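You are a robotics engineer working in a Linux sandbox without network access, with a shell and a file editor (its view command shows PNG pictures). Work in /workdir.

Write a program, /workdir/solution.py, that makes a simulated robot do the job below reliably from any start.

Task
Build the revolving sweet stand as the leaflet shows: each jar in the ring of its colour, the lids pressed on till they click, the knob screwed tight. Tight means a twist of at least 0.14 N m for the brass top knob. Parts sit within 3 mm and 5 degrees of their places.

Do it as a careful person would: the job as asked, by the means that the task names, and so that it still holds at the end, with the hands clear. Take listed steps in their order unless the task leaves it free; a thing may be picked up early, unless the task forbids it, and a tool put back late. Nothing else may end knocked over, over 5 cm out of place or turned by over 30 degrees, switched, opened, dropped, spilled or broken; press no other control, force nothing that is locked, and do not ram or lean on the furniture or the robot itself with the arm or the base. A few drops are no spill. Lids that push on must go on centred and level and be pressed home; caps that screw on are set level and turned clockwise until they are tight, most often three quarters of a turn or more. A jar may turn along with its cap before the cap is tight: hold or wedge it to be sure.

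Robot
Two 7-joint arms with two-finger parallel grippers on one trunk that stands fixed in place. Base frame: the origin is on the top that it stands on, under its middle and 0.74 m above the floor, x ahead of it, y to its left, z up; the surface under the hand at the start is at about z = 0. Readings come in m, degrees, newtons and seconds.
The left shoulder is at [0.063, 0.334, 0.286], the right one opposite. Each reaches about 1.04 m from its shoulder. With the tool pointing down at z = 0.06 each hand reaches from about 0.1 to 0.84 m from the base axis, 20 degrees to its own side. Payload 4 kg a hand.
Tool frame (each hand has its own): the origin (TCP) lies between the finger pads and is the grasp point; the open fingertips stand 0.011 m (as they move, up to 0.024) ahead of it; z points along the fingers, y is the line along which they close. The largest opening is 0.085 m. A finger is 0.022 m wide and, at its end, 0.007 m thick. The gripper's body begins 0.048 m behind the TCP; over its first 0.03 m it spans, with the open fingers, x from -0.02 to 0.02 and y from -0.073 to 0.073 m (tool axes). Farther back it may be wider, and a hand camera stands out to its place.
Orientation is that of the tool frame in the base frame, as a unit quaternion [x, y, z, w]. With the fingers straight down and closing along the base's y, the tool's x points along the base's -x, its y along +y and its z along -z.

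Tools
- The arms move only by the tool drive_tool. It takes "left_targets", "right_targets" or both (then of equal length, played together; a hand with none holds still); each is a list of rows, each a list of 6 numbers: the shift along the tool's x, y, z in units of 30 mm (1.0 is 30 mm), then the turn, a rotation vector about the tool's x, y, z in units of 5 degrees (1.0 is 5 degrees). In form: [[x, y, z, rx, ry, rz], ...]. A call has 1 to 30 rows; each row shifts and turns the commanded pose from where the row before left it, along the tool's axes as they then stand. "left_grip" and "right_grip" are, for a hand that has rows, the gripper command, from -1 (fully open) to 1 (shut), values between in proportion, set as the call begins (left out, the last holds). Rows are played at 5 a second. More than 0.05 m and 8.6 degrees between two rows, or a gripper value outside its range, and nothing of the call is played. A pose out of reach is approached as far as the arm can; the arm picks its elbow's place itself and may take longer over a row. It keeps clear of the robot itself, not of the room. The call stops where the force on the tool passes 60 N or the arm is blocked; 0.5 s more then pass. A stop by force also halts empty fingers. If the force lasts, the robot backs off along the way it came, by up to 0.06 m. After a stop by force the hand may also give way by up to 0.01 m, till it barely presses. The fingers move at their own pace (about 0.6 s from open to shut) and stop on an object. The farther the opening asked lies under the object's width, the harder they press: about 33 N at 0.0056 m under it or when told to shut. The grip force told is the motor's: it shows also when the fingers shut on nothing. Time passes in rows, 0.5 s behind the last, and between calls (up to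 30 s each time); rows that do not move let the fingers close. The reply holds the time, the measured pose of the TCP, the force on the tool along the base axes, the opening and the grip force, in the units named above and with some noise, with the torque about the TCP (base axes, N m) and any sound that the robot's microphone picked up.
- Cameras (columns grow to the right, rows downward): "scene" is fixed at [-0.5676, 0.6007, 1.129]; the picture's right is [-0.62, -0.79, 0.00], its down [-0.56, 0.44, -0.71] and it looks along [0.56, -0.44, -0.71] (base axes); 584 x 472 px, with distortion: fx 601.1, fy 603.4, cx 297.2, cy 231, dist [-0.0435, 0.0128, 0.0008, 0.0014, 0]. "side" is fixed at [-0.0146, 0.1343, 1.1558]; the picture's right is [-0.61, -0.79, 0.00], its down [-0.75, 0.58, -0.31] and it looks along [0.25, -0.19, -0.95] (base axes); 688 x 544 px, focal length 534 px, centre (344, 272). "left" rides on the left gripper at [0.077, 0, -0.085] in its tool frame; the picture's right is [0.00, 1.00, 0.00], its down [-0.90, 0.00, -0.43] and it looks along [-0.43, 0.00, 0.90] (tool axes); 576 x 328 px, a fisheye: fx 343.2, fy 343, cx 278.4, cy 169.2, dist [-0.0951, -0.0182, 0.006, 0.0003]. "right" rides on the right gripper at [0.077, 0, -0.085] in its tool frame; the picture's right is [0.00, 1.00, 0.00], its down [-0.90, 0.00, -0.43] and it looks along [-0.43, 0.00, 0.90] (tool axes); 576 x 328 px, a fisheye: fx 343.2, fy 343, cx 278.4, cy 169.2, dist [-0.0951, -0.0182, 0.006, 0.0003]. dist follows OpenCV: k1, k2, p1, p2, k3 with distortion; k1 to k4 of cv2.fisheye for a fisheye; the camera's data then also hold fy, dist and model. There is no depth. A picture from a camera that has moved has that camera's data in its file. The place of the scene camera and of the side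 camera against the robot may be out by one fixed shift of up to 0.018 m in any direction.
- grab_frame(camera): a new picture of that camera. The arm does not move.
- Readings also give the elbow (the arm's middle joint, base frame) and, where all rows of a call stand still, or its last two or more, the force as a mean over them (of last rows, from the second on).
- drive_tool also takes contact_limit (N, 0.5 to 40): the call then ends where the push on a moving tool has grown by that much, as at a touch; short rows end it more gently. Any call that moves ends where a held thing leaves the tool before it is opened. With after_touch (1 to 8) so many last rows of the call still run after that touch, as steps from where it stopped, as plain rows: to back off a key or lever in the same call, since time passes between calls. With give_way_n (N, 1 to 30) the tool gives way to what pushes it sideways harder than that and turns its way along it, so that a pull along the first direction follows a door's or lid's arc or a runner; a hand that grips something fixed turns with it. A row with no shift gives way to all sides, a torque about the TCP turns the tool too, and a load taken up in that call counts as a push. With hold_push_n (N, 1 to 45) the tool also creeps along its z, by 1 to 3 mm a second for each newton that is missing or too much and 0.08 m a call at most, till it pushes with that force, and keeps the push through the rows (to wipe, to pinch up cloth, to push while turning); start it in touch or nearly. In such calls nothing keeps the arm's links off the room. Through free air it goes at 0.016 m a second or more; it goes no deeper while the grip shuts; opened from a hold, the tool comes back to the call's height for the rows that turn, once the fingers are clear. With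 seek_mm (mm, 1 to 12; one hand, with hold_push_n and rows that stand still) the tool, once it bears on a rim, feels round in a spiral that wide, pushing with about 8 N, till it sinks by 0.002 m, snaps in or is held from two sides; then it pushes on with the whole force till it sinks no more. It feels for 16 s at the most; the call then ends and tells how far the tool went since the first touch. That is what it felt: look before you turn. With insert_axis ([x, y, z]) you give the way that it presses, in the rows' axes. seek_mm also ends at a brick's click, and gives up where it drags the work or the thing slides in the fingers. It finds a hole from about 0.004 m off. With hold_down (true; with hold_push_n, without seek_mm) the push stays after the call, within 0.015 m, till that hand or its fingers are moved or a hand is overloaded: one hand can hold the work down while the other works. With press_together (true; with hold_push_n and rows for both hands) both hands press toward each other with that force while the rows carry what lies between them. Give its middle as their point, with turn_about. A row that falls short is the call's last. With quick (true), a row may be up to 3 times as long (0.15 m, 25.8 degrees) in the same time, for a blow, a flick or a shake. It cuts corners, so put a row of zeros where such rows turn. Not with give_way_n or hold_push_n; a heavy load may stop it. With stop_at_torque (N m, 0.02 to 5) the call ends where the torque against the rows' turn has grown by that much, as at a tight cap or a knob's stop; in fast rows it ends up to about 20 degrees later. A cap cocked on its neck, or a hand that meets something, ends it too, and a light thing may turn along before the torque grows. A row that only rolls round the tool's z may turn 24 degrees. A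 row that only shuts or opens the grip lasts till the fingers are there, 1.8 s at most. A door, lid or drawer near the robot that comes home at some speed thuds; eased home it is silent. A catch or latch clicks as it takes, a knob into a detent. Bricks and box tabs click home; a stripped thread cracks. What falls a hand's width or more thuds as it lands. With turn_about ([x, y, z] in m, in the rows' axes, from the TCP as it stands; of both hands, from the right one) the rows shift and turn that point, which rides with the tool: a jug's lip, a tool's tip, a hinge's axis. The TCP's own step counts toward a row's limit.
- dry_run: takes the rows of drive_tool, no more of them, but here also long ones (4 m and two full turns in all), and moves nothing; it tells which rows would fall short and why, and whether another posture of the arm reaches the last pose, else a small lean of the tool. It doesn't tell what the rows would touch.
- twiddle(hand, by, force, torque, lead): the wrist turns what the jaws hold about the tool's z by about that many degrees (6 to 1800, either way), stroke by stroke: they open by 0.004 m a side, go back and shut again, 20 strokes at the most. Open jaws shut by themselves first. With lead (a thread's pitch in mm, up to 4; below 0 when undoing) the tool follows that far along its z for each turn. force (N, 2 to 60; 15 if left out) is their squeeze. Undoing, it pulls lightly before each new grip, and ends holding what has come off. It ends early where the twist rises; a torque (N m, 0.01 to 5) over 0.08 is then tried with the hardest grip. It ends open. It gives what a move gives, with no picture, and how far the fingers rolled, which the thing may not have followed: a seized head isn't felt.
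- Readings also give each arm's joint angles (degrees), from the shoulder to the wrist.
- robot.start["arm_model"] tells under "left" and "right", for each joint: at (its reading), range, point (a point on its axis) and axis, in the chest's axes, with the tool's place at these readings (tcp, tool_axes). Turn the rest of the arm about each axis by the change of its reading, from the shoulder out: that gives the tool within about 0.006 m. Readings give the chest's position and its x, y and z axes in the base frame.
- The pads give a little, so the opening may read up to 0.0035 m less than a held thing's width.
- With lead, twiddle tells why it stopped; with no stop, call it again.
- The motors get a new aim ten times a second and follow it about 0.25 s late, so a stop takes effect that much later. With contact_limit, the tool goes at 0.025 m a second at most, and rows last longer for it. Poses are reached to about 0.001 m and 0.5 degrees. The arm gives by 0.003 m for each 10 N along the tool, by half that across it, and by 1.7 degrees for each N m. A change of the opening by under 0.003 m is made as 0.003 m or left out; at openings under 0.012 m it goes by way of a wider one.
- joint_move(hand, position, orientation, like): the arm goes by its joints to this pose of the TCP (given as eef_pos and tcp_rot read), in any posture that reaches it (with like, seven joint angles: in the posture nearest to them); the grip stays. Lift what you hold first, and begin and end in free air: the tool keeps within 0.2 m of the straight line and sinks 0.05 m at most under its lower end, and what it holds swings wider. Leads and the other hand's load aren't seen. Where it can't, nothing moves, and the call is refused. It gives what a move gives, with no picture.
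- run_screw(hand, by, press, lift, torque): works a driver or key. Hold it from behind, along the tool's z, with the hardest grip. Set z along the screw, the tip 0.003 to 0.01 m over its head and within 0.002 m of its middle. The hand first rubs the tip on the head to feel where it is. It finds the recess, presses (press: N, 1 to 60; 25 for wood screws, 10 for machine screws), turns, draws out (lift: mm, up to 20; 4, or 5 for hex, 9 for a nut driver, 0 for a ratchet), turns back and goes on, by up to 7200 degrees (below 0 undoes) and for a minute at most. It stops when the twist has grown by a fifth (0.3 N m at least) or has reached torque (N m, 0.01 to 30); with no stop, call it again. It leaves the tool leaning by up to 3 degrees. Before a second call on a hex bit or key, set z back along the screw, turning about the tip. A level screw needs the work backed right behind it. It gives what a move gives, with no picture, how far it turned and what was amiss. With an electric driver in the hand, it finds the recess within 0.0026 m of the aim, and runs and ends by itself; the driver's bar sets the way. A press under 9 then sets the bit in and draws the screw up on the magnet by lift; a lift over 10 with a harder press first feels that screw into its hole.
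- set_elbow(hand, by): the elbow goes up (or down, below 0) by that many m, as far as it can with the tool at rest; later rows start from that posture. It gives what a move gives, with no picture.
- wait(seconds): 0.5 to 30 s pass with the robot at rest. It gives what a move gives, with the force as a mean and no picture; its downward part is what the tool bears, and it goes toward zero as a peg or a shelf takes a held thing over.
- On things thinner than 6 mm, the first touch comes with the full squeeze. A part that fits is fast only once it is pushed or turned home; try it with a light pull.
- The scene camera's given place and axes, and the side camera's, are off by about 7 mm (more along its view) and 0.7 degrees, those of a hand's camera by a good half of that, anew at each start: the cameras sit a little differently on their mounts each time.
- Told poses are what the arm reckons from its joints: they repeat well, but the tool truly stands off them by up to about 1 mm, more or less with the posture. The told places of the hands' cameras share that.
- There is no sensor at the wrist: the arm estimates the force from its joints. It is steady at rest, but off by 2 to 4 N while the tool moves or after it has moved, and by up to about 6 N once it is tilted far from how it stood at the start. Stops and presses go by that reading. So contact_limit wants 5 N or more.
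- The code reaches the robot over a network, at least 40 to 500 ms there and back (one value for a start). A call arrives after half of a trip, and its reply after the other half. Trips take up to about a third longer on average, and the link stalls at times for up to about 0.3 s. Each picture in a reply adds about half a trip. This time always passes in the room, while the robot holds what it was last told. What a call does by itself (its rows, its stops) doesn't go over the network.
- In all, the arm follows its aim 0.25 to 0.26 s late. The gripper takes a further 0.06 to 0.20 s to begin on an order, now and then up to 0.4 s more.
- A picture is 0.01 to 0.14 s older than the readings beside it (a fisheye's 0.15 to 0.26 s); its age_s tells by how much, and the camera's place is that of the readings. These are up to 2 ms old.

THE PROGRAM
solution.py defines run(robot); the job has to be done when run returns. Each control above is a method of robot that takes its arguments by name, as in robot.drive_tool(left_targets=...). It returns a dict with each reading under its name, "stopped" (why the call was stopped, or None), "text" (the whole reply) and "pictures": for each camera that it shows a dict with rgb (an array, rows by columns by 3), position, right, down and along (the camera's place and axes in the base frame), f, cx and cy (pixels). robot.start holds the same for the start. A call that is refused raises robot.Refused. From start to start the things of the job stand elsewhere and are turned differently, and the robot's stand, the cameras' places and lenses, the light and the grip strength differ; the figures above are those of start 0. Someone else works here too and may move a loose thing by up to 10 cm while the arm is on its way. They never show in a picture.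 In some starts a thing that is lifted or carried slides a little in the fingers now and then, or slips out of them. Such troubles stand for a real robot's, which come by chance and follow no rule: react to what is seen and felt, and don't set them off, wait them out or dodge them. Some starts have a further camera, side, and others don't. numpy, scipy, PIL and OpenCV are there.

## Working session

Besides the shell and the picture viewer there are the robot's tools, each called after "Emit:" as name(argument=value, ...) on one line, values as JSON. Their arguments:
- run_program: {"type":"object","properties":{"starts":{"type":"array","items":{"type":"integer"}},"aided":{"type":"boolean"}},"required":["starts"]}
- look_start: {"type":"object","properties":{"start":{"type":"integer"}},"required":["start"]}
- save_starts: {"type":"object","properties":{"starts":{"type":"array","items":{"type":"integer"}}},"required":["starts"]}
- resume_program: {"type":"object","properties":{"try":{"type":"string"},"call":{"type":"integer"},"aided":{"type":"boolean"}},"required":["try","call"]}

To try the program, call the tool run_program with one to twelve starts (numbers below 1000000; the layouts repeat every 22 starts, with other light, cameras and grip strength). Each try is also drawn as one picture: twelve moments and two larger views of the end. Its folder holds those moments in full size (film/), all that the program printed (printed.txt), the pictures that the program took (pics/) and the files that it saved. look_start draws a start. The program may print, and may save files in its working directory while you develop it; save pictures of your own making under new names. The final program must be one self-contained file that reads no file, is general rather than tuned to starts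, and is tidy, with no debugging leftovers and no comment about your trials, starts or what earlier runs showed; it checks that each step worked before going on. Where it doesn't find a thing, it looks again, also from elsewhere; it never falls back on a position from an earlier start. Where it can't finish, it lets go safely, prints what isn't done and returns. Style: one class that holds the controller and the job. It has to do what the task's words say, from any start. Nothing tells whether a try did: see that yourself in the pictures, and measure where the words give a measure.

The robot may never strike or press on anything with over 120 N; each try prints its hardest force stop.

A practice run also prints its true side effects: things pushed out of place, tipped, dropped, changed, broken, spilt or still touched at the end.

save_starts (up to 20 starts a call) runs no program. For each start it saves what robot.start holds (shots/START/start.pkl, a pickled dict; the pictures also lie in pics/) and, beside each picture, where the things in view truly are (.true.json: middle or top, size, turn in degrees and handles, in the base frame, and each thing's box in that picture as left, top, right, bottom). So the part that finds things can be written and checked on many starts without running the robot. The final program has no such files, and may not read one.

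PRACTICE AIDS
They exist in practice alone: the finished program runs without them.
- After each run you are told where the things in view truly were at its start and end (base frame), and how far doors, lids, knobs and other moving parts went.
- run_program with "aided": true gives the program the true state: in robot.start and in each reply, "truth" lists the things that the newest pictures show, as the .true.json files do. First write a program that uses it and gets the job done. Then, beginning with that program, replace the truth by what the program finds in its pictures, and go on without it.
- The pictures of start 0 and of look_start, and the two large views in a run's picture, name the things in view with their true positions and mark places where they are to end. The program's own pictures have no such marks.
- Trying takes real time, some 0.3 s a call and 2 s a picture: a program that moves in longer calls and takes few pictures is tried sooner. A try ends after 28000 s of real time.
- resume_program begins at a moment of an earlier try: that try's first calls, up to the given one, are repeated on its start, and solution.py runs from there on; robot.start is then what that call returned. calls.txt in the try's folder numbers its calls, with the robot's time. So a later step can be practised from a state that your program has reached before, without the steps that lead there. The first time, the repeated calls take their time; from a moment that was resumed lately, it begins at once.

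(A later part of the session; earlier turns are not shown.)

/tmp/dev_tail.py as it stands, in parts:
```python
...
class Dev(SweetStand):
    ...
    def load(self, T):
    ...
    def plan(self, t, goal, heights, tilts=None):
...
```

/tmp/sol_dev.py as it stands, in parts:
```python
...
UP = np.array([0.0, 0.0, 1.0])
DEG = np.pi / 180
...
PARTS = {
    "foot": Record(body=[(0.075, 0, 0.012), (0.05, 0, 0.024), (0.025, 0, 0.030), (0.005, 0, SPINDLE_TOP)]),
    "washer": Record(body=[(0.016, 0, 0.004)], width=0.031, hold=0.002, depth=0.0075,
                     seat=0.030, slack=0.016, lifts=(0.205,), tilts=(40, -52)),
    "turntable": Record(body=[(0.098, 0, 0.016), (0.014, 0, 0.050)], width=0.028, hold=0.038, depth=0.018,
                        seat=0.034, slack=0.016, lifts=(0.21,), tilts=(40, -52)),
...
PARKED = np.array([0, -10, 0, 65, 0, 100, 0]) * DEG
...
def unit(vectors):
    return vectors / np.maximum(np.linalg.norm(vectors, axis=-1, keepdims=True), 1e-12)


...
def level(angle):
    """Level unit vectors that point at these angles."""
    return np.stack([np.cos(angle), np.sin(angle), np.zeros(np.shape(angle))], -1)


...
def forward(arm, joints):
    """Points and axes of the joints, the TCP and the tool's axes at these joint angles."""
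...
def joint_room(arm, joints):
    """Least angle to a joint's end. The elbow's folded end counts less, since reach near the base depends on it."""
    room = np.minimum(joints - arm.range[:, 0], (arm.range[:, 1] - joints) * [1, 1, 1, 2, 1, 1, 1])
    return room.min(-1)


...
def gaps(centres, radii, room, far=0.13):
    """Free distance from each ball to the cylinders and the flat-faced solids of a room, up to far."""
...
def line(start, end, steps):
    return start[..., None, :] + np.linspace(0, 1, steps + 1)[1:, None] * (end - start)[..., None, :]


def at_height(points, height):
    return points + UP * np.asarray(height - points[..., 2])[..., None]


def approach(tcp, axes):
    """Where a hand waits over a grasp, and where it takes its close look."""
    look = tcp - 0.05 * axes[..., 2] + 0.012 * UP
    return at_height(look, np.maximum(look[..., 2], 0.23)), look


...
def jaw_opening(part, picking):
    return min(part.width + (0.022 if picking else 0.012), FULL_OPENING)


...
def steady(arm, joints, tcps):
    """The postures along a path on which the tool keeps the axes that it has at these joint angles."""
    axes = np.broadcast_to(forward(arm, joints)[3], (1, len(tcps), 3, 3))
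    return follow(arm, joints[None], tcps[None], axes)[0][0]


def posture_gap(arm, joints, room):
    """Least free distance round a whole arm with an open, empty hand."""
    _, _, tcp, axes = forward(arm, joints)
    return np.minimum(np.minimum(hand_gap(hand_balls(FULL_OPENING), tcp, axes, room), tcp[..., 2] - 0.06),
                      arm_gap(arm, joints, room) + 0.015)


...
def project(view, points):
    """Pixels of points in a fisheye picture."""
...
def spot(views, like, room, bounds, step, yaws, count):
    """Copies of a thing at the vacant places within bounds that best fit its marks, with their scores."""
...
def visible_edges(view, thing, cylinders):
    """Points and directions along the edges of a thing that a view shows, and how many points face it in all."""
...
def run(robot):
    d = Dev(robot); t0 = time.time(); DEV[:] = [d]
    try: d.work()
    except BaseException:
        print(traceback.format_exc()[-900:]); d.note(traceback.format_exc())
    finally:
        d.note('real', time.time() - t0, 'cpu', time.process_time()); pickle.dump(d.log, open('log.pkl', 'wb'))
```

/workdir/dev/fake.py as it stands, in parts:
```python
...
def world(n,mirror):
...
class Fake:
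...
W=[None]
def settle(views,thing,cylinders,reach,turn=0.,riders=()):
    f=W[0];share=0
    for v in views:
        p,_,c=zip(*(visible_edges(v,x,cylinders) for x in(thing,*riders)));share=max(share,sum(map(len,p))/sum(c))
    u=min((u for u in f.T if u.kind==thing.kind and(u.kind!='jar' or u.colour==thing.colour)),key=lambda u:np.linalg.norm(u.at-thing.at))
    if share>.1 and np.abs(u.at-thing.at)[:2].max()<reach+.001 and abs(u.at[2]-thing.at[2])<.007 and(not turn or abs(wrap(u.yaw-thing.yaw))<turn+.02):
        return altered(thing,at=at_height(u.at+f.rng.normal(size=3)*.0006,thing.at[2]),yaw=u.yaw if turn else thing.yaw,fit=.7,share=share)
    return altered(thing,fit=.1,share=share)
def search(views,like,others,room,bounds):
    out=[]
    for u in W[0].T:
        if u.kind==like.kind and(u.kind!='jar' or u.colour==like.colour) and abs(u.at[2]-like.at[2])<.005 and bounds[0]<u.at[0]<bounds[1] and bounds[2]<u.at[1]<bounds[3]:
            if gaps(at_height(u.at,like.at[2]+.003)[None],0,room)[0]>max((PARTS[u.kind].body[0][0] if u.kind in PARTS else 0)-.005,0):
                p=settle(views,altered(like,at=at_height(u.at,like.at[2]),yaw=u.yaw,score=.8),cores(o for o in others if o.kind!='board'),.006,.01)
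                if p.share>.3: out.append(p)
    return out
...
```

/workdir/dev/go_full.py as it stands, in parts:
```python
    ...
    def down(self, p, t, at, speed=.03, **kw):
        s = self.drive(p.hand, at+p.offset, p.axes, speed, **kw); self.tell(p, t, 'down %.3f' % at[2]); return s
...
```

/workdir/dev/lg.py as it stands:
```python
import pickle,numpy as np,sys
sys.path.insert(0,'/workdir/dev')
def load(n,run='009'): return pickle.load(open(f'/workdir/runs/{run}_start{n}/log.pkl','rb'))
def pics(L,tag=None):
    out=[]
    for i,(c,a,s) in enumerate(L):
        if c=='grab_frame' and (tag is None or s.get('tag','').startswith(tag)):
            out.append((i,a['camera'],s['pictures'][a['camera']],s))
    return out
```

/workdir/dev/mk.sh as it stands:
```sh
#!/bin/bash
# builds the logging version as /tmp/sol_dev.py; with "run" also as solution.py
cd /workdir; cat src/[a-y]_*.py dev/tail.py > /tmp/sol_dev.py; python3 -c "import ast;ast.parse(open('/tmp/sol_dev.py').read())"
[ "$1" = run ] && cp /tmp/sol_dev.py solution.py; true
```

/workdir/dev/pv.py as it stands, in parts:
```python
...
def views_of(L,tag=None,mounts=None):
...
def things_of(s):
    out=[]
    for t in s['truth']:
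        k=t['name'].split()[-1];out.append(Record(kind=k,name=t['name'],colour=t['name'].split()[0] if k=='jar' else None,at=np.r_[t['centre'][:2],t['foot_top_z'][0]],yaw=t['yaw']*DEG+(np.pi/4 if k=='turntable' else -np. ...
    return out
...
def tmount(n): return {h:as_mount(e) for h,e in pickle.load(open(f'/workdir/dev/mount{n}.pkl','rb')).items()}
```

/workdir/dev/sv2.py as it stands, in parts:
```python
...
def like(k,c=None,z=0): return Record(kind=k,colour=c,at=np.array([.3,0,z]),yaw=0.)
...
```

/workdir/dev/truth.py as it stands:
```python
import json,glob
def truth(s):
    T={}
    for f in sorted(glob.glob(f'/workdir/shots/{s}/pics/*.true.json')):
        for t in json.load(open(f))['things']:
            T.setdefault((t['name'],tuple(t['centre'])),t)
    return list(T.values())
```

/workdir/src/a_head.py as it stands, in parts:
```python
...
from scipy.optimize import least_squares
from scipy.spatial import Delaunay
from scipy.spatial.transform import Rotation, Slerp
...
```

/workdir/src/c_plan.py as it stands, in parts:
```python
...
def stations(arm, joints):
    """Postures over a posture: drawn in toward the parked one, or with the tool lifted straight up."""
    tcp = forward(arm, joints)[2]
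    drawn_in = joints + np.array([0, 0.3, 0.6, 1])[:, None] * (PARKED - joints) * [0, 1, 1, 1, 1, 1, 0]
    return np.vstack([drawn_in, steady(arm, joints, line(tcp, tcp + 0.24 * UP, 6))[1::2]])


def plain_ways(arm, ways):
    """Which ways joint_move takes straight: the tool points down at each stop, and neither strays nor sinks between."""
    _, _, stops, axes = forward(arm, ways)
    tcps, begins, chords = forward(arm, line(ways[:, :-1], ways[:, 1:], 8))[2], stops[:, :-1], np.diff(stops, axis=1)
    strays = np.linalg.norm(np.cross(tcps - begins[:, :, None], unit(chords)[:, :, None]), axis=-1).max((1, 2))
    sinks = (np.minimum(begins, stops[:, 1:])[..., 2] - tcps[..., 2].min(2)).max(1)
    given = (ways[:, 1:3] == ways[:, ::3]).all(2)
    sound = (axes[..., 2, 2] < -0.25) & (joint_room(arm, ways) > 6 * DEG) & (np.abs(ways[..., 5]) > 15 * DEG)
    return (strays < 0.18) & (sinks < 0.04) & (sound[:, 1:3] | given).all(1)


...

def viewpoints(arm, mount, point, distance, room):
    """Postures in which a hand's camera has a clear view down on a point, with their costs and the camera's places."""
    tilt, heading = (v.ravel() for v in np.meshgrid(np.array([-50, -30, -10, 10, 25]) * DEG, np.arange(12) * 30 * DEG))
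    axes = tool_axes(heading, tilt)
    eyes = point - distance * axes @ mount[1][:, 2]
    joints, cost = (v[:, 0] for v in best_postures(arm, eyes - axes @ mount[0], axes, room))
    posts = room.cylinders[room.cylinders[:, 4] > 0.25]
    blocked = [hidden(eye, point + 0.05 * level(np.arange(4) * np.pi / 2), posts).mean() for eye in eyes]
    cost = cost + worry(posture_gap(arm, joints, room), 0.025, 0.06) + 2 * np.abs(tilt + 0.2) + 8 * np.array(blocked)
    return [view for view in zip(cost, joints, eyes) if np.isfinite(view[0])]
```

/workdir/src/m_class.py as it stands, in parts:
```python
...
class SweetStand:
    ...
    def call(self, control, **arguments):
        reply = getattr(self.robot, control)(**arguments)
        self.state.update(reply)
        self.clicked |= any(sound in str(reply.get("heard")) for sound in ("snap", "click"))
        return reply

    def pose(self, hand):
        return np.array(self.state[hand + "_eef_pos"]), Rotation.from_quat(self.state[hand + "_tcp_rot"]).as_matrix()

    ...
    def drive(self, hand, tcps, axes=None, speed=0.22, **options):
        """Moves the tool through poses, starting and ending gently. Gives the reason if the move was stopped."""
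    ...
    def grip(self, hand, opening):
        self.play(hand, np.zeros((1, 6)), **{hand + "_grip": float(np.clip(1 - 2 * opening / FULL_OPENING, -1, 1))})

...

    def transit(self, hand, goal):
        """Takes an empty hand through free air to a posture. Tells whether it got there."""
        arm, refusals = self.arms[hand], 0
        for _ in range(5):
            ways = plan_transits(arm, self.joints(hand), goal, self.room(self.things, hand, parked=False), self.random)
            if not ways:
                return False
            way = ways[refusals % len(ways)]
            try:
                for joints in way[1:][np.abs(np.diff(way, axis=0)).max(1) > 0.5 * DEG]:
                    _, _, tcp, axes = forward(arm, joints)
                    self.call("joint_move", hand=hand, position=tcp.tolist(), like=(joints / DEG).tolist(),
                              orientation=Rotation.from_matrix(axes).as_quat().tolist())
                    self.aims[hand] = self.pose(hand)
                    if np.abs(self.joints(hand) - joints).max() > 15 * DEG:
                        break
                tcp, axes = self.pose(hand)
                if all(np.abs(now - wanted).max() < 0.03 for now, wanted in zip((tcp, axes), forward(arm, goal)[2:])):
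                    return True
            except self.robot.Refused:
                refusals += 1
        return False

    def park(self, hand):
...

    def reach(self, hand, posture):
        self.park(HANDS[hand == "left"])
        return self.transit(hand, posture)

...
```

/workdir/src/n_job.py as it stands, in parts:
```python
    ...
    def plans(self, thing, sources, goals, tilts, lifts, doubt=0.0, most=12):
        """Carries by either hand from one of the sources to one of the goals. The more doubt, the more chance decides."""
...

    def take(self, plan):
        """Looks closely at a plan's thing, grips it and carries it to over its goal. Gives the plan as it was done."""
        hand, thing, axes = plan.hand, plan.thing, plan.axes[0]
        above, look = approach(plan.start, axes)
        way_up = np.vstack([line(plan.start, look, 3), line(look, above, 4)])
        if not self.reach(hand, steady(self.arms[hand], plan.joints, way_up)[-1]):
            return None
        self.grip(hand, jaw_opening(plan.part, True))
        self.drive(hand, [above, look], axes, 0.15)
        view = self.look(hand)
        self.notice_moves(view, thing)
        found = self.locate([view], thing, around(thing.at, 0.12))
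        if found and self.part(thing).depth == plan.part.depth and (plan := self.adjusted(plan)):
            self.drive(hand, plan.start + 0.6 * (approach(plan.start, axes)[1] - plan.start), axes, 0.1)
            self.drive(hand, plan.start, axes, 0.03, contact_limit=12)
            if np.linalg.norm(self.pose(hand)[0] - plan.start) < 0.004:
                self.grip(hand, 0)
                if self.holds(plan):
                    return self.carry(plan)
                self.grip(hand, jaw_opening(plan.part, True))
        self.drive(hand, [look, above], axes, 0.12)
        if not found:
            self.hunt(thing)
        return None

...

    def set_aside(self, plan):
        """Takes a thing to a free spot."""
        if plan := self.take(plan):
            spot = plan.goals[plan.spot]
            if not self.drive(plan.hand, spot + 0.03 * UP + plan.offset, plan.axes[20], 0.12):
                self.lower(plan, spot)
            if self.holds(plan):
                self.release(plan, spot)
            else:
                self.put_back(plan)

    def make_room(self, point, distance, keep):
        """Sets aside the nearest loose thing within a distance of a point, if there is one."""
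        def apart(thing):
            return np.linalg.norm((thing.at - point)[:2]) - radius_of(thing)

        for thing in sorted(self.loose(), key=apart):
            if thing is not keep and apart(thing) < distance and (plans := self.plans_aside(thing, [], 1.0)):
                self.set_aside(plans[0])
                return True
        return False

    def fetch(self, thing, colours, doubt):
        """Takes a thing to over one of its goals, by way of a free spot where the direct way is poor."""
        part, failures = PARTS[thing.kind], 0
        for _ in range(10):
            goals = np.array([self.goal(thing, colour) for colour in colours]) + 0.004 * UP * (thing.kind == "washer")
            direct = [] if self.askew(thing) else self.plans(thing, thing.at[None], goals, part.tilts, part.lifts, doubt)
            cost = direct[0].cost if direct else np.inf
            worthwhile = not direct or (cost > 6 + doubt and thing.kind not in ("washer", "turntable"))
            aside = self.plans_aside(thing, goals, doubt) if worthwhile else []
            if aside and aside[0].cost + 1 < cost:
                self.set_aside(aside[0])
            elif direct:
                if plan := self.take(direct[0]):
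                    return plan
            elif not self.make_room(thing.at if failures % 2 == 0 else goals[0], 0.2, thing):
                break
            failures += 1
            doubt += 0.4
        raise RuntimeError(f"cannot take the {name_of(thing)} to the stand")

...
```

```bash
cd /workdir; python3 - <<'EOF'
p='dev/fake.py';s=open(p).read()
s=s.replace("if gaps(at_height(u.at,like.at[2]+.003)[None],0,room)[0]>max((PARTS[u.kind].body[0][0] if u.kind in PARTS else 0)-.005,0):","if gaps(at_height(u.at,like.at[2]+.003)+max((PARTS[u.kind].body[0][0] if u.kind in PARTS else 0)-.005,0)*level(np.arange(32)*np.pi/16),0,room).min()>0:")
open(p,'w').write(s)
EOF
cut -c1-230 /tmp/fk/5/trace.txt | grep -v search | tail -32; grep -E "fit|take |aside|make_room" /tmp/fk/3/trace.txt | grep -v "=" | cut -c1-170
```

```text
 146    486    seat <left t15 h240 r0 c1.3 to [0.657 0.126 0.039] <red jar [0.657 0.126 0.215] err [-0.   0.   0.1]> op 0.052> [0.656 0.127 0.039]
 148    491      . drive_tool ['contact_limit'] contact None
 148    491      lower <left t15 h240 r0 c1.3 to [0.657 0.126 0.039] <red jar [0.656 0.127 0.039] err [-0.  0.  0.]> op 0.052> [0.656 0.127 0.039] 8 -> 0.0000  (0.0s)
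 148    491    =seat <left t15 h240 r0 c1.3 to [0.657 0.126 0.039] <red jar [0.656 0.127 0.039] err [-0.  0.  0.]> op 0.052> [0.656 0.127 0.039] -> True  (0.0s)
 150    494    inspect_stand
 151    496      transit left [ 26.  40.   0.  53.  10.  86. -87.] -> True  (0.0s)
 152    496      look_at [0.6   0.096 0.06 ] 0.3300 [] -> [1]  (0.1s)
 152    496      measure_stand [1] -> True <turntable [0.601 0.096 0.034] err [ 0.3 -0.1  0. ] yaw 0> (0.0s)
 152    496    =inspect_stand -> None  (0.1s)
 152    496  =fit <red jar [0.657 0.127 0.039] err [ 0.3 -0.1  0. ]> ['red'] -> None  (0.6s)
 152    496  fit <green jar [ 0.876 -0.148  0.   ] err [0.2 0.6 0. ]> ['green']
 152    496    plans <green jar [ 0.876 -0.148  0.   ] err [0.2 0.6 0. ]> [[ 0.876 -0.148  0.   ]] [[0.57  0.152 0.039]] [  0  15 -15  30 -30  45 -45 -58] [0.14  0.215] 0 -> [14]<right t-45 h150 r0 c1.7 to [0.57  0.152 0.039] <gre
 152    496    take <right t-45 h150 r0 c1.7 to [0.57  0.152 0.039] <green jar [ 0.876 -0.148  0.   ] err [0.2 0.6 0. ]> op 0.065>
 153    501      transit left [  0. -10.   0.  65.   0. 100.   0.] -> True  (0.0s)
 156    512      transit right [  26.   59.   -4.   41. -133.  -61.  105.] -> True  (0.0s)
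 159    515      locate [1] <green jar [ 0.878 -0.149  0.   ] err [ 1.8 -0.   0. ]> [ 0.756  0.996 -0.268 -0.028] -> True  (0.0s)
 159    515      adjusted <right t-45 h150 r0 c1.7 to [0.57  0.152 0.039] <green jar [ 0.878 -0.149  0.   ] err [ 1.8 -0.   0. ]> op 0.075> -> <right t-45 h150 r0 c1.3 to [0.57  0.152 0.039] <green jar [ 0.878 -0.149  0.   ] err [
 164    524    =take <right t-45 h150 r0 c1.7 to [0.57  0.152 0.039] <green jar [0.57  0.152 0.215] err [ 1.3 -0.8 -0.1]> op 0.052> -> <right t-45 h150 r0 c1.3 to [0.57  0.152 0.039] <green jar [0.57  0.152 0.215] err [ 1.3 -0.8 -
 165    524    measure_stand [1] -> True <turntable [0.601 0.096 0.034] err [-0.4  0.4  0. ] yaw 0> (0.0s)
 165    524    seat <right t-45 h150 r0 c1.3 to [0.57  0.152 0.039] <green jar [0.57  0.152 0.215] err [ 1.3 -0.8 -0.1]> op 0.052> [0.57  0.152 0.039]
 167    528      . drive_tool ['contact_limit'] contact None
 167    528      lower <right t-45 h150 r0 c1.3 to [0.57  0.152 0.039] <green jar [0.57  0.152 0.05 ] err [ 1.4 -0.8 -0. ]> op 0.052> [0.57  0.152 0.039] 8 -> 0.0110  (0.0s)
 168    529      . drive_tool ['hold_push_n', 'insert_axis', 'seek_mm'] it sank and bears again, or is held from two sides None
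 168    529    =seat <right t-45 h150 r0 c1.3 to [0.57  0.152 0.039] <green jar [0.571 0.151 0.039] err [ 1.4 -0.9 -0. ]> op 0.052> [0.57  0.152 0.039] -> True  (0.0s)
 170    532    inspect_stand
 170    532      transit right [  0. -10.   0.  65.   0. 100.   0.] -> False  (0.0s)
 171    533      transit right [  0. -10.   0.  65.   0. 100.   0.] -> False  (0.0s)
 172    534      transit right [  0. -10.   0.  65.   0. 100.   0.] -> False  (0.0s)
 173    536  transit right [  0. -10.   0.  65.   0. 100.   0.] -> False  (0.0s)
 174    537  transit right [  0. -10.   0.  65.   0. 100.   0.] -> False  (0.0s)
 175    539  transit right [  0. -10.   0.  65.   0. 100.   0.] -> False  (0.0s)
 176    540  real 5.329740524291992 cpu 54.699947174
  24     49  fit <washer [0.12  0.235 0.018] err [-0.6 -0.3  0. ]>
  24     49    take <right t40 h165 r-15 c4.2 to [ 0.186 -0.14   0.034] <washer [0.12  0.235 0.018] err [-0.6 -0.3  0. ]> op 0.0853>
  41     78  make_room [ 0.185 -0.14   0.   ] 0.1060 <turntable [0.276 0.086 0.   ] err [ 0.1 -0.3  0. ] yaw 0>
  41     78  fit <turntable [0.276 0.086 0.   ] err [ 0.1 -0.3  0. ] yaw 0>
  41     78    take <left t40 h225 r-30 c1.5 to [ 0.185 -0.14   0.034] <turntable [0.276 0.086 0.   ] err [ 0.1 -0.3  0. ] yaw 0> op 0.0853>
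  60    110  fit <sign [0.117 0.012 0.   ] err [-1.4 -0.1  0. ]>
  60    110    take <left t0 h195 r0 c0.0 to [ 0.186 -0.141  0.084] <sign [0.117 0.012 0.   ] err [-1.4 -0.1  0. ]> op 0.04>
  76    134  fit <knob [0.195 0.336 0.   ] err [-0.6 -0.1  0. ]>
  76    134    take <right t0 h135 r-15 c0.6 to [ 0.185 -0.14   0.177] <knob [0.195 0.336 0.   ] err [-0.6 -0.1  0. ]> op 0.04299999999999999>
 103    398  fit <green jar [ 0.361 -0.234  0.   ] err [0.2 0.6 0. ]> ['green']
 103    398    take <right t15 h165 r30 c0.4 to [ 0.248 -0.124  0.039] <green jar [ 0.361 -0.234  0.   ] err [0.2 0.6 0. ]> op 0.04>
 119    423  fit <yellow jar [ 0.39 -0.12  0.  ] err [ 0.8 -0.4  0. ]> ['yellow']
 119    423    take <right t15 h255 r30 c1.2 to [ 0.172 -0.077  0.039] <yellow jar [ 0.39 -0.12  0.  ] err [ 0.8 -0.4  0. ]> op 0.065>
 135    446  fit <red jar [ 0.412 -0.363  0.   ] err [-0.4 -0.3  0. ]> ['red']
 135    446    take <right t45 h90 r45 c2.1 to [ 0.201 -0.203  0.039] <red jar [ 0.412 -0.363  0.   ] err [-0.4 -0.3  0. ]> op 0.065>
 151    474  fit <brown jar [ 0.271 -0.448  0.   ] err [0.5 0.1 0. ]> ['brown']
 151    474    take <right t30 h210 r120 c4.9 to [ 0.124 -0.154  0.039] <brown jar [ 0.271 -0.448  0.   ] err [0.5 0.1 0. ]> op 0.065>
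 167    503  fit <lid [ 0.278 -0.33   0.   ] err [-0.2  0.9  0. ]> ['red', 'green', 'yellow', 'brown']
 167    503    take <left t-15 h120 r-15 c0.9 to [ 0.201 -0.204  0.114] <lid [ 0.278 -0.33   0.   ] err [-0.2  0.9  0. ]> op 0.065>
 188    533  fit <lid [ 0.138 -0.442  0.   ] err [-0.3 -0.7  0. ]> ['green', 'yellow', 'brown']
 188    533    set_aside <left t30 h225 r30 c1.4 to [ 0.38 -0.1   0.  ] <lid [ 0.138 -0.442  0.   ] err [-0.3 -0.7  0. ]> op 0.029>
 188    533      take <left t30 h225 r30 c1.4 to [ 0.38 -0.1   0.  ] <lid [ 0.138 -0.442  0.   ] err [-0.3 -0.7  0. ]> op 0.029>
 188    533    set_aside <left t30 h225 r30 c1.4 to [ 0.38 -0.1   0.  ] <lid [ 0.138 -0.442  0.   ] err [-0.3 -0.7  0. ]> op 0.029>
 188    533      take <left t30 h225 r30 c1.4 to [ 0.38 -0.1   0.  ] <lid [ 0.138 -0.442  0.   ] err [-0.3 -0.7  0. ]> op 0.029>
 188    533    set_aside <left t30 h225 r30 c1.5 to [ 0.38 -0.1   0.  ] <lid [ 0.138 -0.442  0.   ] err [-0.3 -0.7  0. ]> op 0.029>
 188    533      take <left t30 h225 r30 c1.5 to [ 0.38 -0.1   0.  ] <lid [ 0.138 -0.442  0.   ] err [-0.3 -0.7  0. ]> op 0.029>
 188    533    set_aside <left t-30 h45 r30 c1.6 to [ 0.38 -0.1   0.  ] <lid [ 0.138 -0.442  0.   ] err [-0.3 -0.7  0. ]> op 0.029>
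 188    533      take <left t-30 h45 r30 c1.6 to [ 0.38 -0.1   0.  ] <lid [ 0.138 -0.442  0.   ] err [-0.3 -0.7  0. ]> op 0.029>
 203    563    take <right t0 h330 r15 c0.9 to [ 0.249 -0.125  0.114] <lid [ 0.38 -0.1   0.  ] err [-0.2 -0.7  0. ]> op 0.065>
 224    600  fit <lid [ 0.231 -0.55   0.   ] err [0.3 0.1 0. ]> ['yellow', 'brown']
 224    600    take <right t15 h150 r120 c1.0 to [ 0.171 -0.078  0.114] <lid [ 0.231 -0.55   0.   ] err [0.3 0.1 0. ]> op 0.029>
 242    631  fit <lid [ 0.349 -0.547  0.   ] err [-0.8  0.2  0. ]> ['brown']
 242    631    take <right t15 h105 r90 c1.5 to [ 0.124 -0.156  0.114] <lid [ 0.349 -0.547  0.   ] err [-0.8  0.2  0. ]> op 0.029>
```

```bash
cd /workdir; cat > dev/dbg_tr.py <<'EOF'
from fake import *
cases=[]
real=S.plan_transits
def pt(arm,start,goal,room,random):
    w=real(arm,start,goal,room,random)
    if not w: cases.append((arm,start,goal,room))
    return w
S.plan_transits=pt
for a in sys.argv[1:]:
    n,seed=(a.split(':')+[0])[:2];os.chdir('/tmp/fk');f=W[0]=Fake(int(n.strip('m')),'m' in n,int(seed));S.pickle=Record(dump=lambda*a:None);S.run(f)
for arm,a,b,room in cases:
    print((a/DEG).round(),(b/DEG).round(),posture_gap(arm,np.array([a,b]),room),forward(arm,np.array([a,b]))[2].ravel(),forward(arm,np.array([a,b]))[3][:,2,2],joint_room(arm,np.array([a,b]))/DEG)
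pickle.dump(cases,open('/tmp/cases.pkl','wb'))
EOF
cd dev; OMP_NUM_THREADS=1 python3 dbg_tr.py 3 5
```

```text
The stand is built.
Stopped: the right arm finds no way back
Stopped: the right arm finds no way back
Not done: lid, lid, lid, lid
[ 76.  22.  -0.  84.   3.  64. -17.] [  72.   59.    2.   33.  -29.   76. -112.] [0.078 0.016] [ 0.198 -0.163  0.281  0.16  -0.419  0.23 ] [-0.985 -0.866] [53.193 30.825]
[ 76.  22.  -0.  84.   3.  64. -17.] [  72.   59.    2.   33.  -29.   76. -112.] [0.078 0.016] [ 0.198 -0.163  0.281  0.16  -0.419  0.23 ] [-0.985 -0.866] [53.193 30.825]
[ 76.  22.  -0.  84.   3.  64. -17.] [  72.   59.    2.   33.  -29.   76. -112.] [0.078 0.016] [ 0.198 -0.163  0.281  0.16  -0.419  0.23 ] [-0.985 -0.866] [53.193 30.825]
[  61.   59.   -3.   34. -133.  -90.   86.] [  0. -10.   0.  65.   0. 100.   0.] [0.022 0.078] [ 0.568  0.153  0.274  0.375 -0.329  0.6  ] [-0.707 -0.906] [26.852 17.   ]
[  61.   60.   -2.   20. -132.  -99.   96.] [  0. -10.   0.  65.   0. 100.   0.] [-0.038  0.078] [ 0.568  0.153  0.334  0.375 -0.329  0.6  ] [-0.707 -0.906] [18.321 17.   ]
[  62.   60.   -2.   10. -131. -105.  103.] [  0. -10.   0.  65.   0. 100.   0.] [-0.041  0.078] [ 0.557  0.147  0.386  0.375 -0.329  0.6  ] [-0.712 -0.906] [ 7.569 17.   ]
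[  64.   69.   -2.  -10. -127. -120.  120.] [  0. -10.   0.  65.   0. 100.   0.] [-0.051  0.078] [ 0.517  0.131  0.378  0.375 -0.329  0.6  ] [-0.726 -0.906] [-11.655  17.   ]
[  67.   68.   -6.   -8. -120. -126.  126.] [  0. -10.   0.  65.   0. 100.   0.] [-0.05   0.078] [ 0.471  0.119  0.386  0.375 -0.329  0.6  ] [-0.712 -0.906] [-10.124  17.   ]
[  66.   49.  -21.   13. -119. -121.  110.] [  0. -10.   0.  65.   0. 100.   0.] [-0.007  0.078] [ 0.435  0.117  0.465  0.375 -0.329  0.6  ] [-0.795 -0.906] [-3.878 17.   ]
```

```bash
cd /workdir; python3 - <<'EOF'
p='src/c_plan.py';s=open(p).read()
old=s[s.index("def plain_ways(arm, ways):"):s.index("def viewpoints(")]
new='''def waypoints(arm, start, goal, room, random):
    """Two postures, and free ones round and between them at which a joint move can end: with the tool pointing down."""
    stops = np.vstack([stations(arm, start), stations(arm, goal)])
    first, second = random.choice(stops, (2, 800))
    spread = random.normal(size=(800, 7)) * random.uniform(0, 30 * DEG, (800, 1))
    stops = np.vstack([stops, first + random.uniform(0, 0.5, (800, 1)) * (second - first) + spread])
    sound = ((forward(arm, stops)[3][:, 2, 2] < -0.25) & (joint_room(arm, stops) > 6 * DEG)
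             & (np.abs(stops[:, 5]) > 15 * DEG) & (posture_gap(arm, stops, room) > 0.03))
    return np.vstack([start, goal, stops[sound][:120]])


def leg_risk(arm, leg, ends, room):
    """Extra cost of a joint move that comes close to something; it may, near the two ends of the whole way.

    The cost is endless where the tool would stray or sink so far that joint_move would not go straight.
    """
    route = np.linspace(*leg, 2 + int(np.abs(leg[1] - leg[0]).max() / (4 * DEG)))
    tcps = forward(arm, route)[2]
    strays = np.linalg.norm(np.cross(tcps - tcps[0], unit(tcps[-1] - tcps[0])), axis=1).max()
    if strays > 0.18 or tcps[:, 2].min() < tcps[[0, -1], 2].min() - 0.04:
        return np.inf
    gap = posture_gap(arm, np.vstack([ends, route]), room)
    wanted = np.minimum((gap[:2] - 0.003 + 0.06 * np.abs(route[:, None] - ends).max(2)).min(1), 0.045)
    return 1000 * max((wanted - gap[2:]).max(), 0) if (gap[2:] > np.minimum(wanted, 0.01)).all() else np.inf


def plan_transit(arm, start, goal, room, random):
    """The stops after start of a safe and quick way by joint moves to a posture; none if there is no way."""
    stops = waypoints(arm, start, goal, room, random)
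    costs = 1.5 + np.abs(stops[:, None] - stops).max(2) / (20 * DEG)
    checked, best = np.zeros(costs.shape, bool), []
    for _ in range(400):
        totals, before = dijkstra(costs, indices=0, return_predecessors=True)
        if not np.isfinite(totals[1]):
            break
        way = [1]
        while way[0]:
            way.insert(0, before[way[0]])
        legs = [(i, j) for i, j in zip(way, way[1:]) if not checked[i, j]]
        for i, j in legs:
            costs[i, j] = costs[j, i] = costs[i, j] + leg_risk(arm, stops[[i, j]], stops[:2], room)
            checked[i, j] = checked[j, i] = True
        best = min(best or (np.inf, []), (costs[way[:-1], way[1:]].sum(), way[1:]))
        if not legs:
            break
    return stops[best[1]]


'''
new=new.replace("checked, best = np.zeros(costs.shape, bool), []","checked, best = np.zeros(costs.shape, bool), (np.inf, [])").replace("best or (np.inf, [])","best")
s=s.replace(old,new);open(p,'w').write(s)
p='src/a_head.py';s=open(p).read()
s=s.replace("from scipy.spatial import Delaunay","from scipy.sparse.csgraph import dijkstra\nfrom scipy.spatial import Delaunay");open(p,'w').write(s)
EOF
dev/mk.sh; cat > /tmp/t.py <<'EOF'
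import sys;sys.path.insert(0,'/workdir/dev')
from fake import *
for arm,a,b,room in pickle.load(open('/tmp/cases.pkl','rb')):
  for k in range(3):
    t=time.time();w=plan_transit(arm,a,b,room,np.random.default_rng(k));print('%.2f'%(time.time()-t),len(w),[round(float(leg_risk(arm,np.array([p,q]),np.array([a,b]),room)),1) for p,q in zip([a,*w],w)],end=' | ')
  print()
EOF
OMP_NUM_THREADS=1 python3 /tmp/t.py
```

```text
0.38 3 [0.0, 0.0, 0.0] | 0.78 3 [0.0, 0.0, 0.0] | 0.51 2 [0.0, 12.1] | 
0.38 3 [0.0, 0.0, 0.0] | 0.80 3 [0.0, 0.0, 0.0] | 0.51 2 [0.0, 12.1] | 
0.38 3 [0.0, 0.0, 0.0] | 0.80 3 [0.0, 0.0, 0.0] | 0.51 2 [0.0, 12.1] | 
0.20 3 [0.0, 0.0, 0.0] | 0.20 3 [0.0, 0.0, 0.0] | 0.28 3 [0.0, 0.0, 0.0] | 
0.06 2 [0.0, 0.0] | 0.05 2 [0.0, 0.0] | 0.25 3 [0.0, 0.0, 0.0] | 
0.04 2 [0.0, 0.0] | 0.15 2 [0.0, 0.0] | 0.08 2 [0.0, 0.0] | 
0.04 2 [0.0, 0.0] | 0.03 2 [0.0, 0.0] | 0.04 2 [0.0, 0.0] | 
0.28 0 [] | 0.28 0 [] | 0.28 0 [] | 
0.22 3 [0.0, 0.0, 0.0] | 0.26 3 [0.0, 0.0, 0.0] | 0.40 3 [0.0, 14.5, 0.0] | 
```

```bash
cd /workdir; python3 - <<'EOF'
p='src/m_class.py';s=open(p).read()
old=s[s.index("    def transit(self, hand, goal):"):s.index("    def reach(self")]
new='''    def transit(self, hand, goal):
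        """Takes an empty hand through free air to a posture. Tells whether it got there."""
        arm, room = self.arms[hand], self.room(self.things, hand, parked=False)
        for _ in range(4):
            try:
                for joints in plan_transit(arm, self.joints(hand), goal, room, self.random):
                    _, _, tcp, axes = forward(arm, joints)
                    self.call("joint_move", hand=hand, position=tcp.tolist(), like=(joints / DEG).tolist(),
                              orientation=Rotation.from_matrix(axes).as_quat().tolist())
                    self.aims[hand] = self.pose(hand)
                    if np.abs(self.joints(hand) - joints).max() > 15 * DEG:
                        break
            except self.robot.Refused:
                continue
            if all(np.abs(now - wanted).max() < 0.03 for now, wanted in zip(self.pose(hand), forward(arm, goal)[2:])):
                return True
        return False

    def park(self, hand):
        if np.abs(self.joints(hand) - PARKED).max() > 15 * DEG and not self.transit(hand, PARKED):
            raise RuntimeError(f"the {hand} arm finds no way back")

'''
s=s.replace(old,new);open(p,'w').write(s)
p='src/n_job.py';s=open(p).read()
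old=s[s.index("    def take(self, plan):"):s.index("        self.grip(hand, jaw_opening(plan.part, True))\n        self.drive(hand, [above")]
new='''    def over_start(self, plan):
        """The posture in which a plan's hand waits over its thing."""
        above, look = approach(plan.start, plan.axes[0])
        return steady(self.arms[plan.hand], plan.joints, np.vstack([line(plan.start, look, 3), line(look, above, 4)]))[-1]

    def take(self, plans):
        """Looks closely at a thing, grips it and carries it to over its goal, by the first plan that a hand gets to.

        Gives the plan as it was done, or none.
        """
        if not (plan := next((plan for plan in plans[:6] if self.reach(plan.hand, self.over_start(plan))), None)):
            return None
        hand, thing, axes = plan.hand, plan.thing, plan.axes[0]
        above, look = approach(plan.start, axes)
'''
s=s.replace(old,new)
s=s.replace('''    def set_aside(self, plan):
        """Takes a thing to a free spot."""
        if plan := self.take(plan):''','''    def set_aside(self, plans):
        """Takes a thing to a free spot."""
        if plan := self.take(plans):''')
s=s.replace("self.set_aside(plans[0])","self.set_aside(plans)").replace("self.set_aside(aside[0])","self.set_aside(aside)").replace("self.take(direct[0])","self.take(direct)")
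open(p,'w').write(s)
EOF
cat > dev/fk.sh <<'EOF'
#!/bin/bash
# runs the fake on the given cases, two at a time
cd /workdir; export OMP_NUM_THREADS=1; echo "$@" | xargs -n1 | xargs -P2 -I{} sh -c 'python3 dev/fake.py {} 2>&1 | tr "\n" " " | sed "s/The stand is built. */ok /" | cut -c1-330; echo' | grep .
EOF
chmod +x dev/fk.sh; dev/mk.sh; dev/fk.sh 3 5 6 11 12 21 14 3m 5m 6m 7m 15m 12m 18m
```

```text
5 ok clock 706 cpu 9 worst (0.0004, 'drive', 34) asides 1 hunts 0 takes 13 looks 12 [] [] 
3 ok clock 646 cpu 10 worst (0.0004, 'drive', 35) asides 1 hunts 0 takes 13 looks 12 [] [] 
6 ok clock 629 cpu 8 worst (0.0004, 'drive', 35) asides 0 hunts 0 takes 12 looks 12 [] [] 
11 ok clock 639 cpu 8 worst (0.0004, 'drive', 37) asides 0 hunts 0 takes 12 looks 12 [] [] 
12 Stopped: cannot find the knob Not done: turntable, sign, red jar, green jar, yellow jar, brown jar, washer, lid, lid, lid, lid    clock 157 cpu 2 worst (0.078, 'joint', 67) asides 0 hunts 0 takes 0 looks 17 ['brass thrust washer', 'sweet stand turntable', 'red sweet jar', 'green sweet jar', 'yellow sweet jar', 'brown sweet ja
21 ok clock 616 cpu 7 worst (0.0004, 'drive', 34) asides 0 hunts 0 takes 12 looks 12 [] [] 
14 ok clock 664 cpu 9 worst (-0.0009, 'drive', 84) asides 1 hunts 0 takes 13 looks 12 [] [] 
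3m Stopped: cannot take the washer to the stand Not done: turntable, sign, red jar, green jar, yellow jar, brown jar, washer, knob, lid, lid, lid, lid    clock 450 cpu 6 worst (0.0194, 'drive', 152) asides 0 hunts 12 takes 10 looks 32 ['brass thrust washer', 'sweet stand turntable', 'red sweet jar', 'green sweet jar', 'yellow sw
5m Stopped: cannot take the washer to the stand Not done: turntable, sign, red jar, green jar, yellow jar, brown jar, washer, knob, lid, lid, lid, lid    clock 256 cpu 5 worst (0.0224, 'drive', 63) asides 0 hunts 10 takes 10 looks 10 ['brass thrust washer', 'sweet stand turntable', 'red sweet jar', 'green sweet jar', 'yellow swe
7m Stopped: cannot take the washer to the stand Not done: turntable, sign, red jar, green jar, yellow jar, brown jar, washer, knob, lid, lid, lid, lid    clock 265 cpu 4 worst (0.0302, 'joint', 9) asides 0 hunts 10 takes 10 looks 10 ['brass thrust washer', 'sweet stand turntable', 'red sweet jar', 'green sweet jar', 'yellow swee
6m Stopped: cannot take the washer to the stand Not done: turntable, sign, red jar, green jar, yellow jar, brown jar, washer, knob, lid, lid, lid, lid    clock 237 cpu 5 worst (0.0264, 'drive', 81) asides 0 hunts 10 takes 10 looks 10 ['brass thrust washer', 'sweet stand turntable', 'red sweet jar', 'green sweet jar', 'yellow swe
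12m Stopped: cannot find the knob Not done: turntable, sign, red jar, green jar, yellow jar, brown jar, washer, lid, lid, lid, lid    clock 185 cpu 2 worst (0.0594, 'joint', 41) asides 0 hunts 0 takes 0 looks 17 ['brass thrust washer', 'sweet stand turntable', 'red sweet jar', 'green sweet jar', 'yellow sweet jar', 'brown sweet 
15m Stopped: cannot take the washer to the stand Not done: turntable, sign, red jar, green jar, yellow jar, brown jar, washer, knob, lid, lid, lid, lid    clock 320 cpu 4 worst (0.0374, 'joint', 9) asides 0 hunts 10 takes 10 looks 10 ['brass thrust washer', 'sweet stand turntable', 'red sweet jar', 'green sweet jar', 'yellow swe
18m Stopped: cannot take the washer to the stand Not done: turntable, sign, red jar, green jar, yellow jar, brown jar, washer, knob, lid, lid, lid, lid    clock 211 cpu 5 worst (0.032, 'drive', 46) asides 0 hunts 10 takes 10 looks 10 ['brass thrust washer', 'sweet stand turntable', 'red sweet jar', 'green sweet jar', 'yellow swe
```

```bash
cd /workdir; sed -i '/if mirror: s.q={h:PARKED/d' dev/fake.py; cat > /tmp/t.py <<'EOF'
import sys;sys.path.insert(0,'/workdir/dev')
from fake import *
for n in (6,11,12,14,21):
    T=world(n,0);b=[t for t in T if t.kind=='board'][0]
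    for t in T:
        if t.kind in('knob','sign') and t.at[2]>0 or (n==14 and t.kind=='knob'): print(n,t.kind,t.at,(t.at-b.at)@level(b.yaw+np.array([0,np.pi/2])).T)
EOF
python3 /tmp/t.py; grep -E "knob|board" /tmp/rs/trace_009_12.txt | cut -c1-200; grep -E "knob" /tmp/fk/12/trace.txt | head -5| cut -c1-200; ls runs/009_start12/pics | head -50 | tr '\n' ' '
```

```text
6 sign [0.306 0.283 0.01 ] [0.095 0.031]
11 sign [0.254 0.418 0.01 ] [ 0.003 -0.009]
12 knob [0.393 0.3   0.01 ] [0.083 0.01 ]
14 knob [0.224 0.468 0.   ] [-0.02   0.048]
21 knob [0.442 0.384 0.01 ] [0.1   0.025]
   6     31      search board 0.0 [0.31  0.289] s0.91 f0.70 sh1.00 [0.35  0.289] s0.81 f0.42 sh1.00 [0.276 0.29 ] s0.79 f0.44 sh1.00
   6     31    locate [6] <board [0.31  0.289 0.   ] > [-0.12  1.05 -0.72  0.72] -> True  (0.5s)
   6     31      search knob 0.0 [0.672 0.671] s0.45 f0.09 sh1.00 [0.684 0.719] s0.44 f0.03 sh1.00
   6     31      search knob 0.01 [0.4   0.298] s0.93 f0.41 sh1.00
   6     31    locate [6] <knob [0.4   0.298 0.01 ] err [ 6.8 -2.  -0. ]> [-0.12  1.05 -0.72  0.72] -> True  (0.2s)
  22     47      search knob 0.0
  22     47      search knob 0.01
  22     47    locate [10] <knob [0.3 0.  0. ] err [ -93. -300.  -10.]> [-0.12  1.05 -0.72  0.72] -> False  (0.0s)
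  22     47    hunt <knob [0.3 0.  0. ] err [ -93. -300.  -10.]>
  24     51        search knob 0.0
000_left.json 000_left.png 000_right.json 000_right.png 000_scene.json 000_scene.png 000_side.json 000_side.png 003_right.json 003_right.png 008_right.json 008_right.png 010_right.json 010_right.png 013_left.json 013_left.png 018_left.json 018_left.png 021_left.json 021_left.png 022_scene.json 022_scene.png 023_side.json 023_side.png 030_right.json 030_right.png 033_right.json 033_right.png 037_right.json 037_right.png 048_right.json 048_right.png 056_left.json 056_left.png 065_right.json 065_right.png 069_right.json 069_right.png 072_right.json 072_right.png 083_right.json 083_right.png 091_left.json 091_left.png 094_left.json 094_left.png 098_left.json 098_left.png 108_left.json 108_left.png 
```

```bash
cd /workdir; cat > /tmp/t.py <<'EOF'
import sys;sys.path.insert(0,'/workdir/dev')
from lg import *;import cv2
out=[]
for n in (12,21,14):
    L=load(n);P=pics(L,'look brass top knob')+pics(L,'look brass thrust')
    out.append(np.hstack([P[0][2]['rgb'],P[-1][2]['rgb']]))
cv2.imwrite('/workdir/v/kb.png',np.vstack(out)[...,::-1])
EOF
python3 /tmp/t.py
```

```text
(no output)
```

View /workdir/v/kb.png

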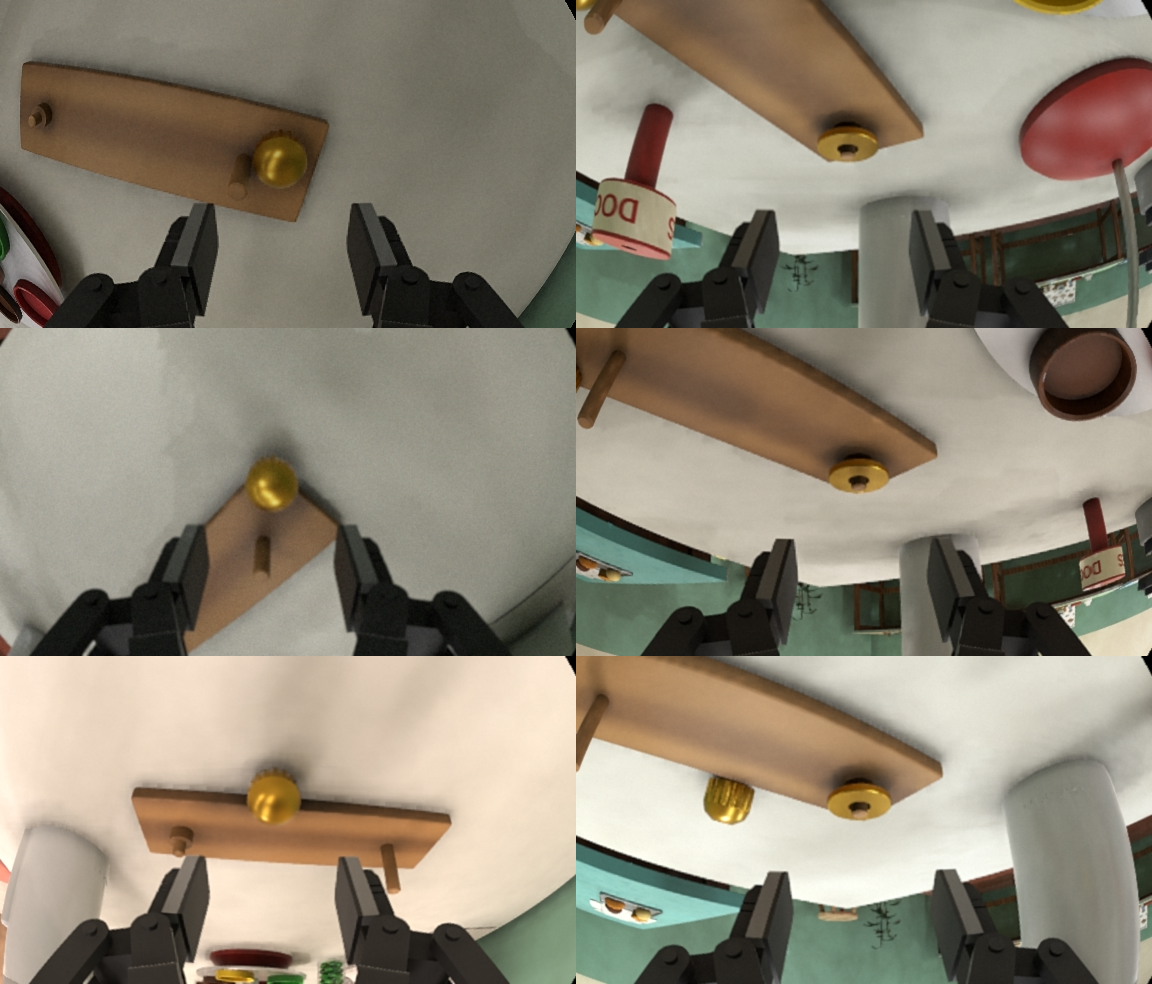

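```bash
cd /workdir; cat > /tmp/t.py <<'EOF'
import sys;sys.path.insert(0,'/workdir/dev')
from pv import *
out=[]
for n in (12,21,14,0,1,6):
    L=load(n);M=tmount(n);V=views_of(L,'look brass top knob' if n in(12,21,14) else 'survey',M);T=things_of(L[0][2])+things_of(V[0].s);w=[t for t in T if t.kind=='washer' and t.at[2]<.025][0]
    b=Record(kind='board',colour=None,at=(w.at+.075*level(w.yaw+np.pi/2))*[1,1,0],yaw=w.yaw+np.pi/2)
    v=min(V,key=lambda v:np.linalg.norm(project(v,b.at)-v.middle));b2=settle([v],b,[],.008,3*DEG);print(n,b.at*1e3,b2.at*1e3,(b2.yaw-b.yaw)/DEG,b2.fit)
    im=cv2.resize(np.uint8(v.rgb),None,fx=2,fy=2,interpolation=cv2.INTER_CUBIC)
    p,_,_=visible_edges(v,b2,[])
    for q in project(v,np.vstack([p,w.at*[1,1,0]+UP*.01])): cv2.circle(im,tuple(np.int32(q*2+.5)),1,(0,0,255),-1)
    c=np.int32(project(v,b.at)*2);im=np.pad(im,((400,400),(400,400),(0,0)));out.append(im[c[1]+400-170:c[1]+400+170,c[0]+400-330:c[0]+400+330])
cv2.imwrite('/workdir/v/kb.png',np.vstack([np.hstack(out[i:i+2]) for i in (0,2,4)])[...,::-1])
EOF
python3 /tmp/t.py
```

```text
12 [310. 290.   0.] [311.94 291.86   0.  ] 0.20000000000000007 0.58970726
21 [353.72 330.93   0.  ] [356.92 333.77   0.  ] 0.13333333333333247 0.48529935
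14 [250.27 423.44   0.  ] [250.18 424.5    0.  ] -0.9999999999999998 0.7148542
0 [296.99 335.69   0.  ] [298.1  335.47   0.  ] -0.11111111111111105 0.8509812
1 [317.95 386.38   0.  ] [318.55 388.16   0.  ] 0.6666666666666666 0.81946844
6 [220.77 230.14   0.  ] [223.66 230.59   0.  ] -0.11111111111111144 0.82039773
```

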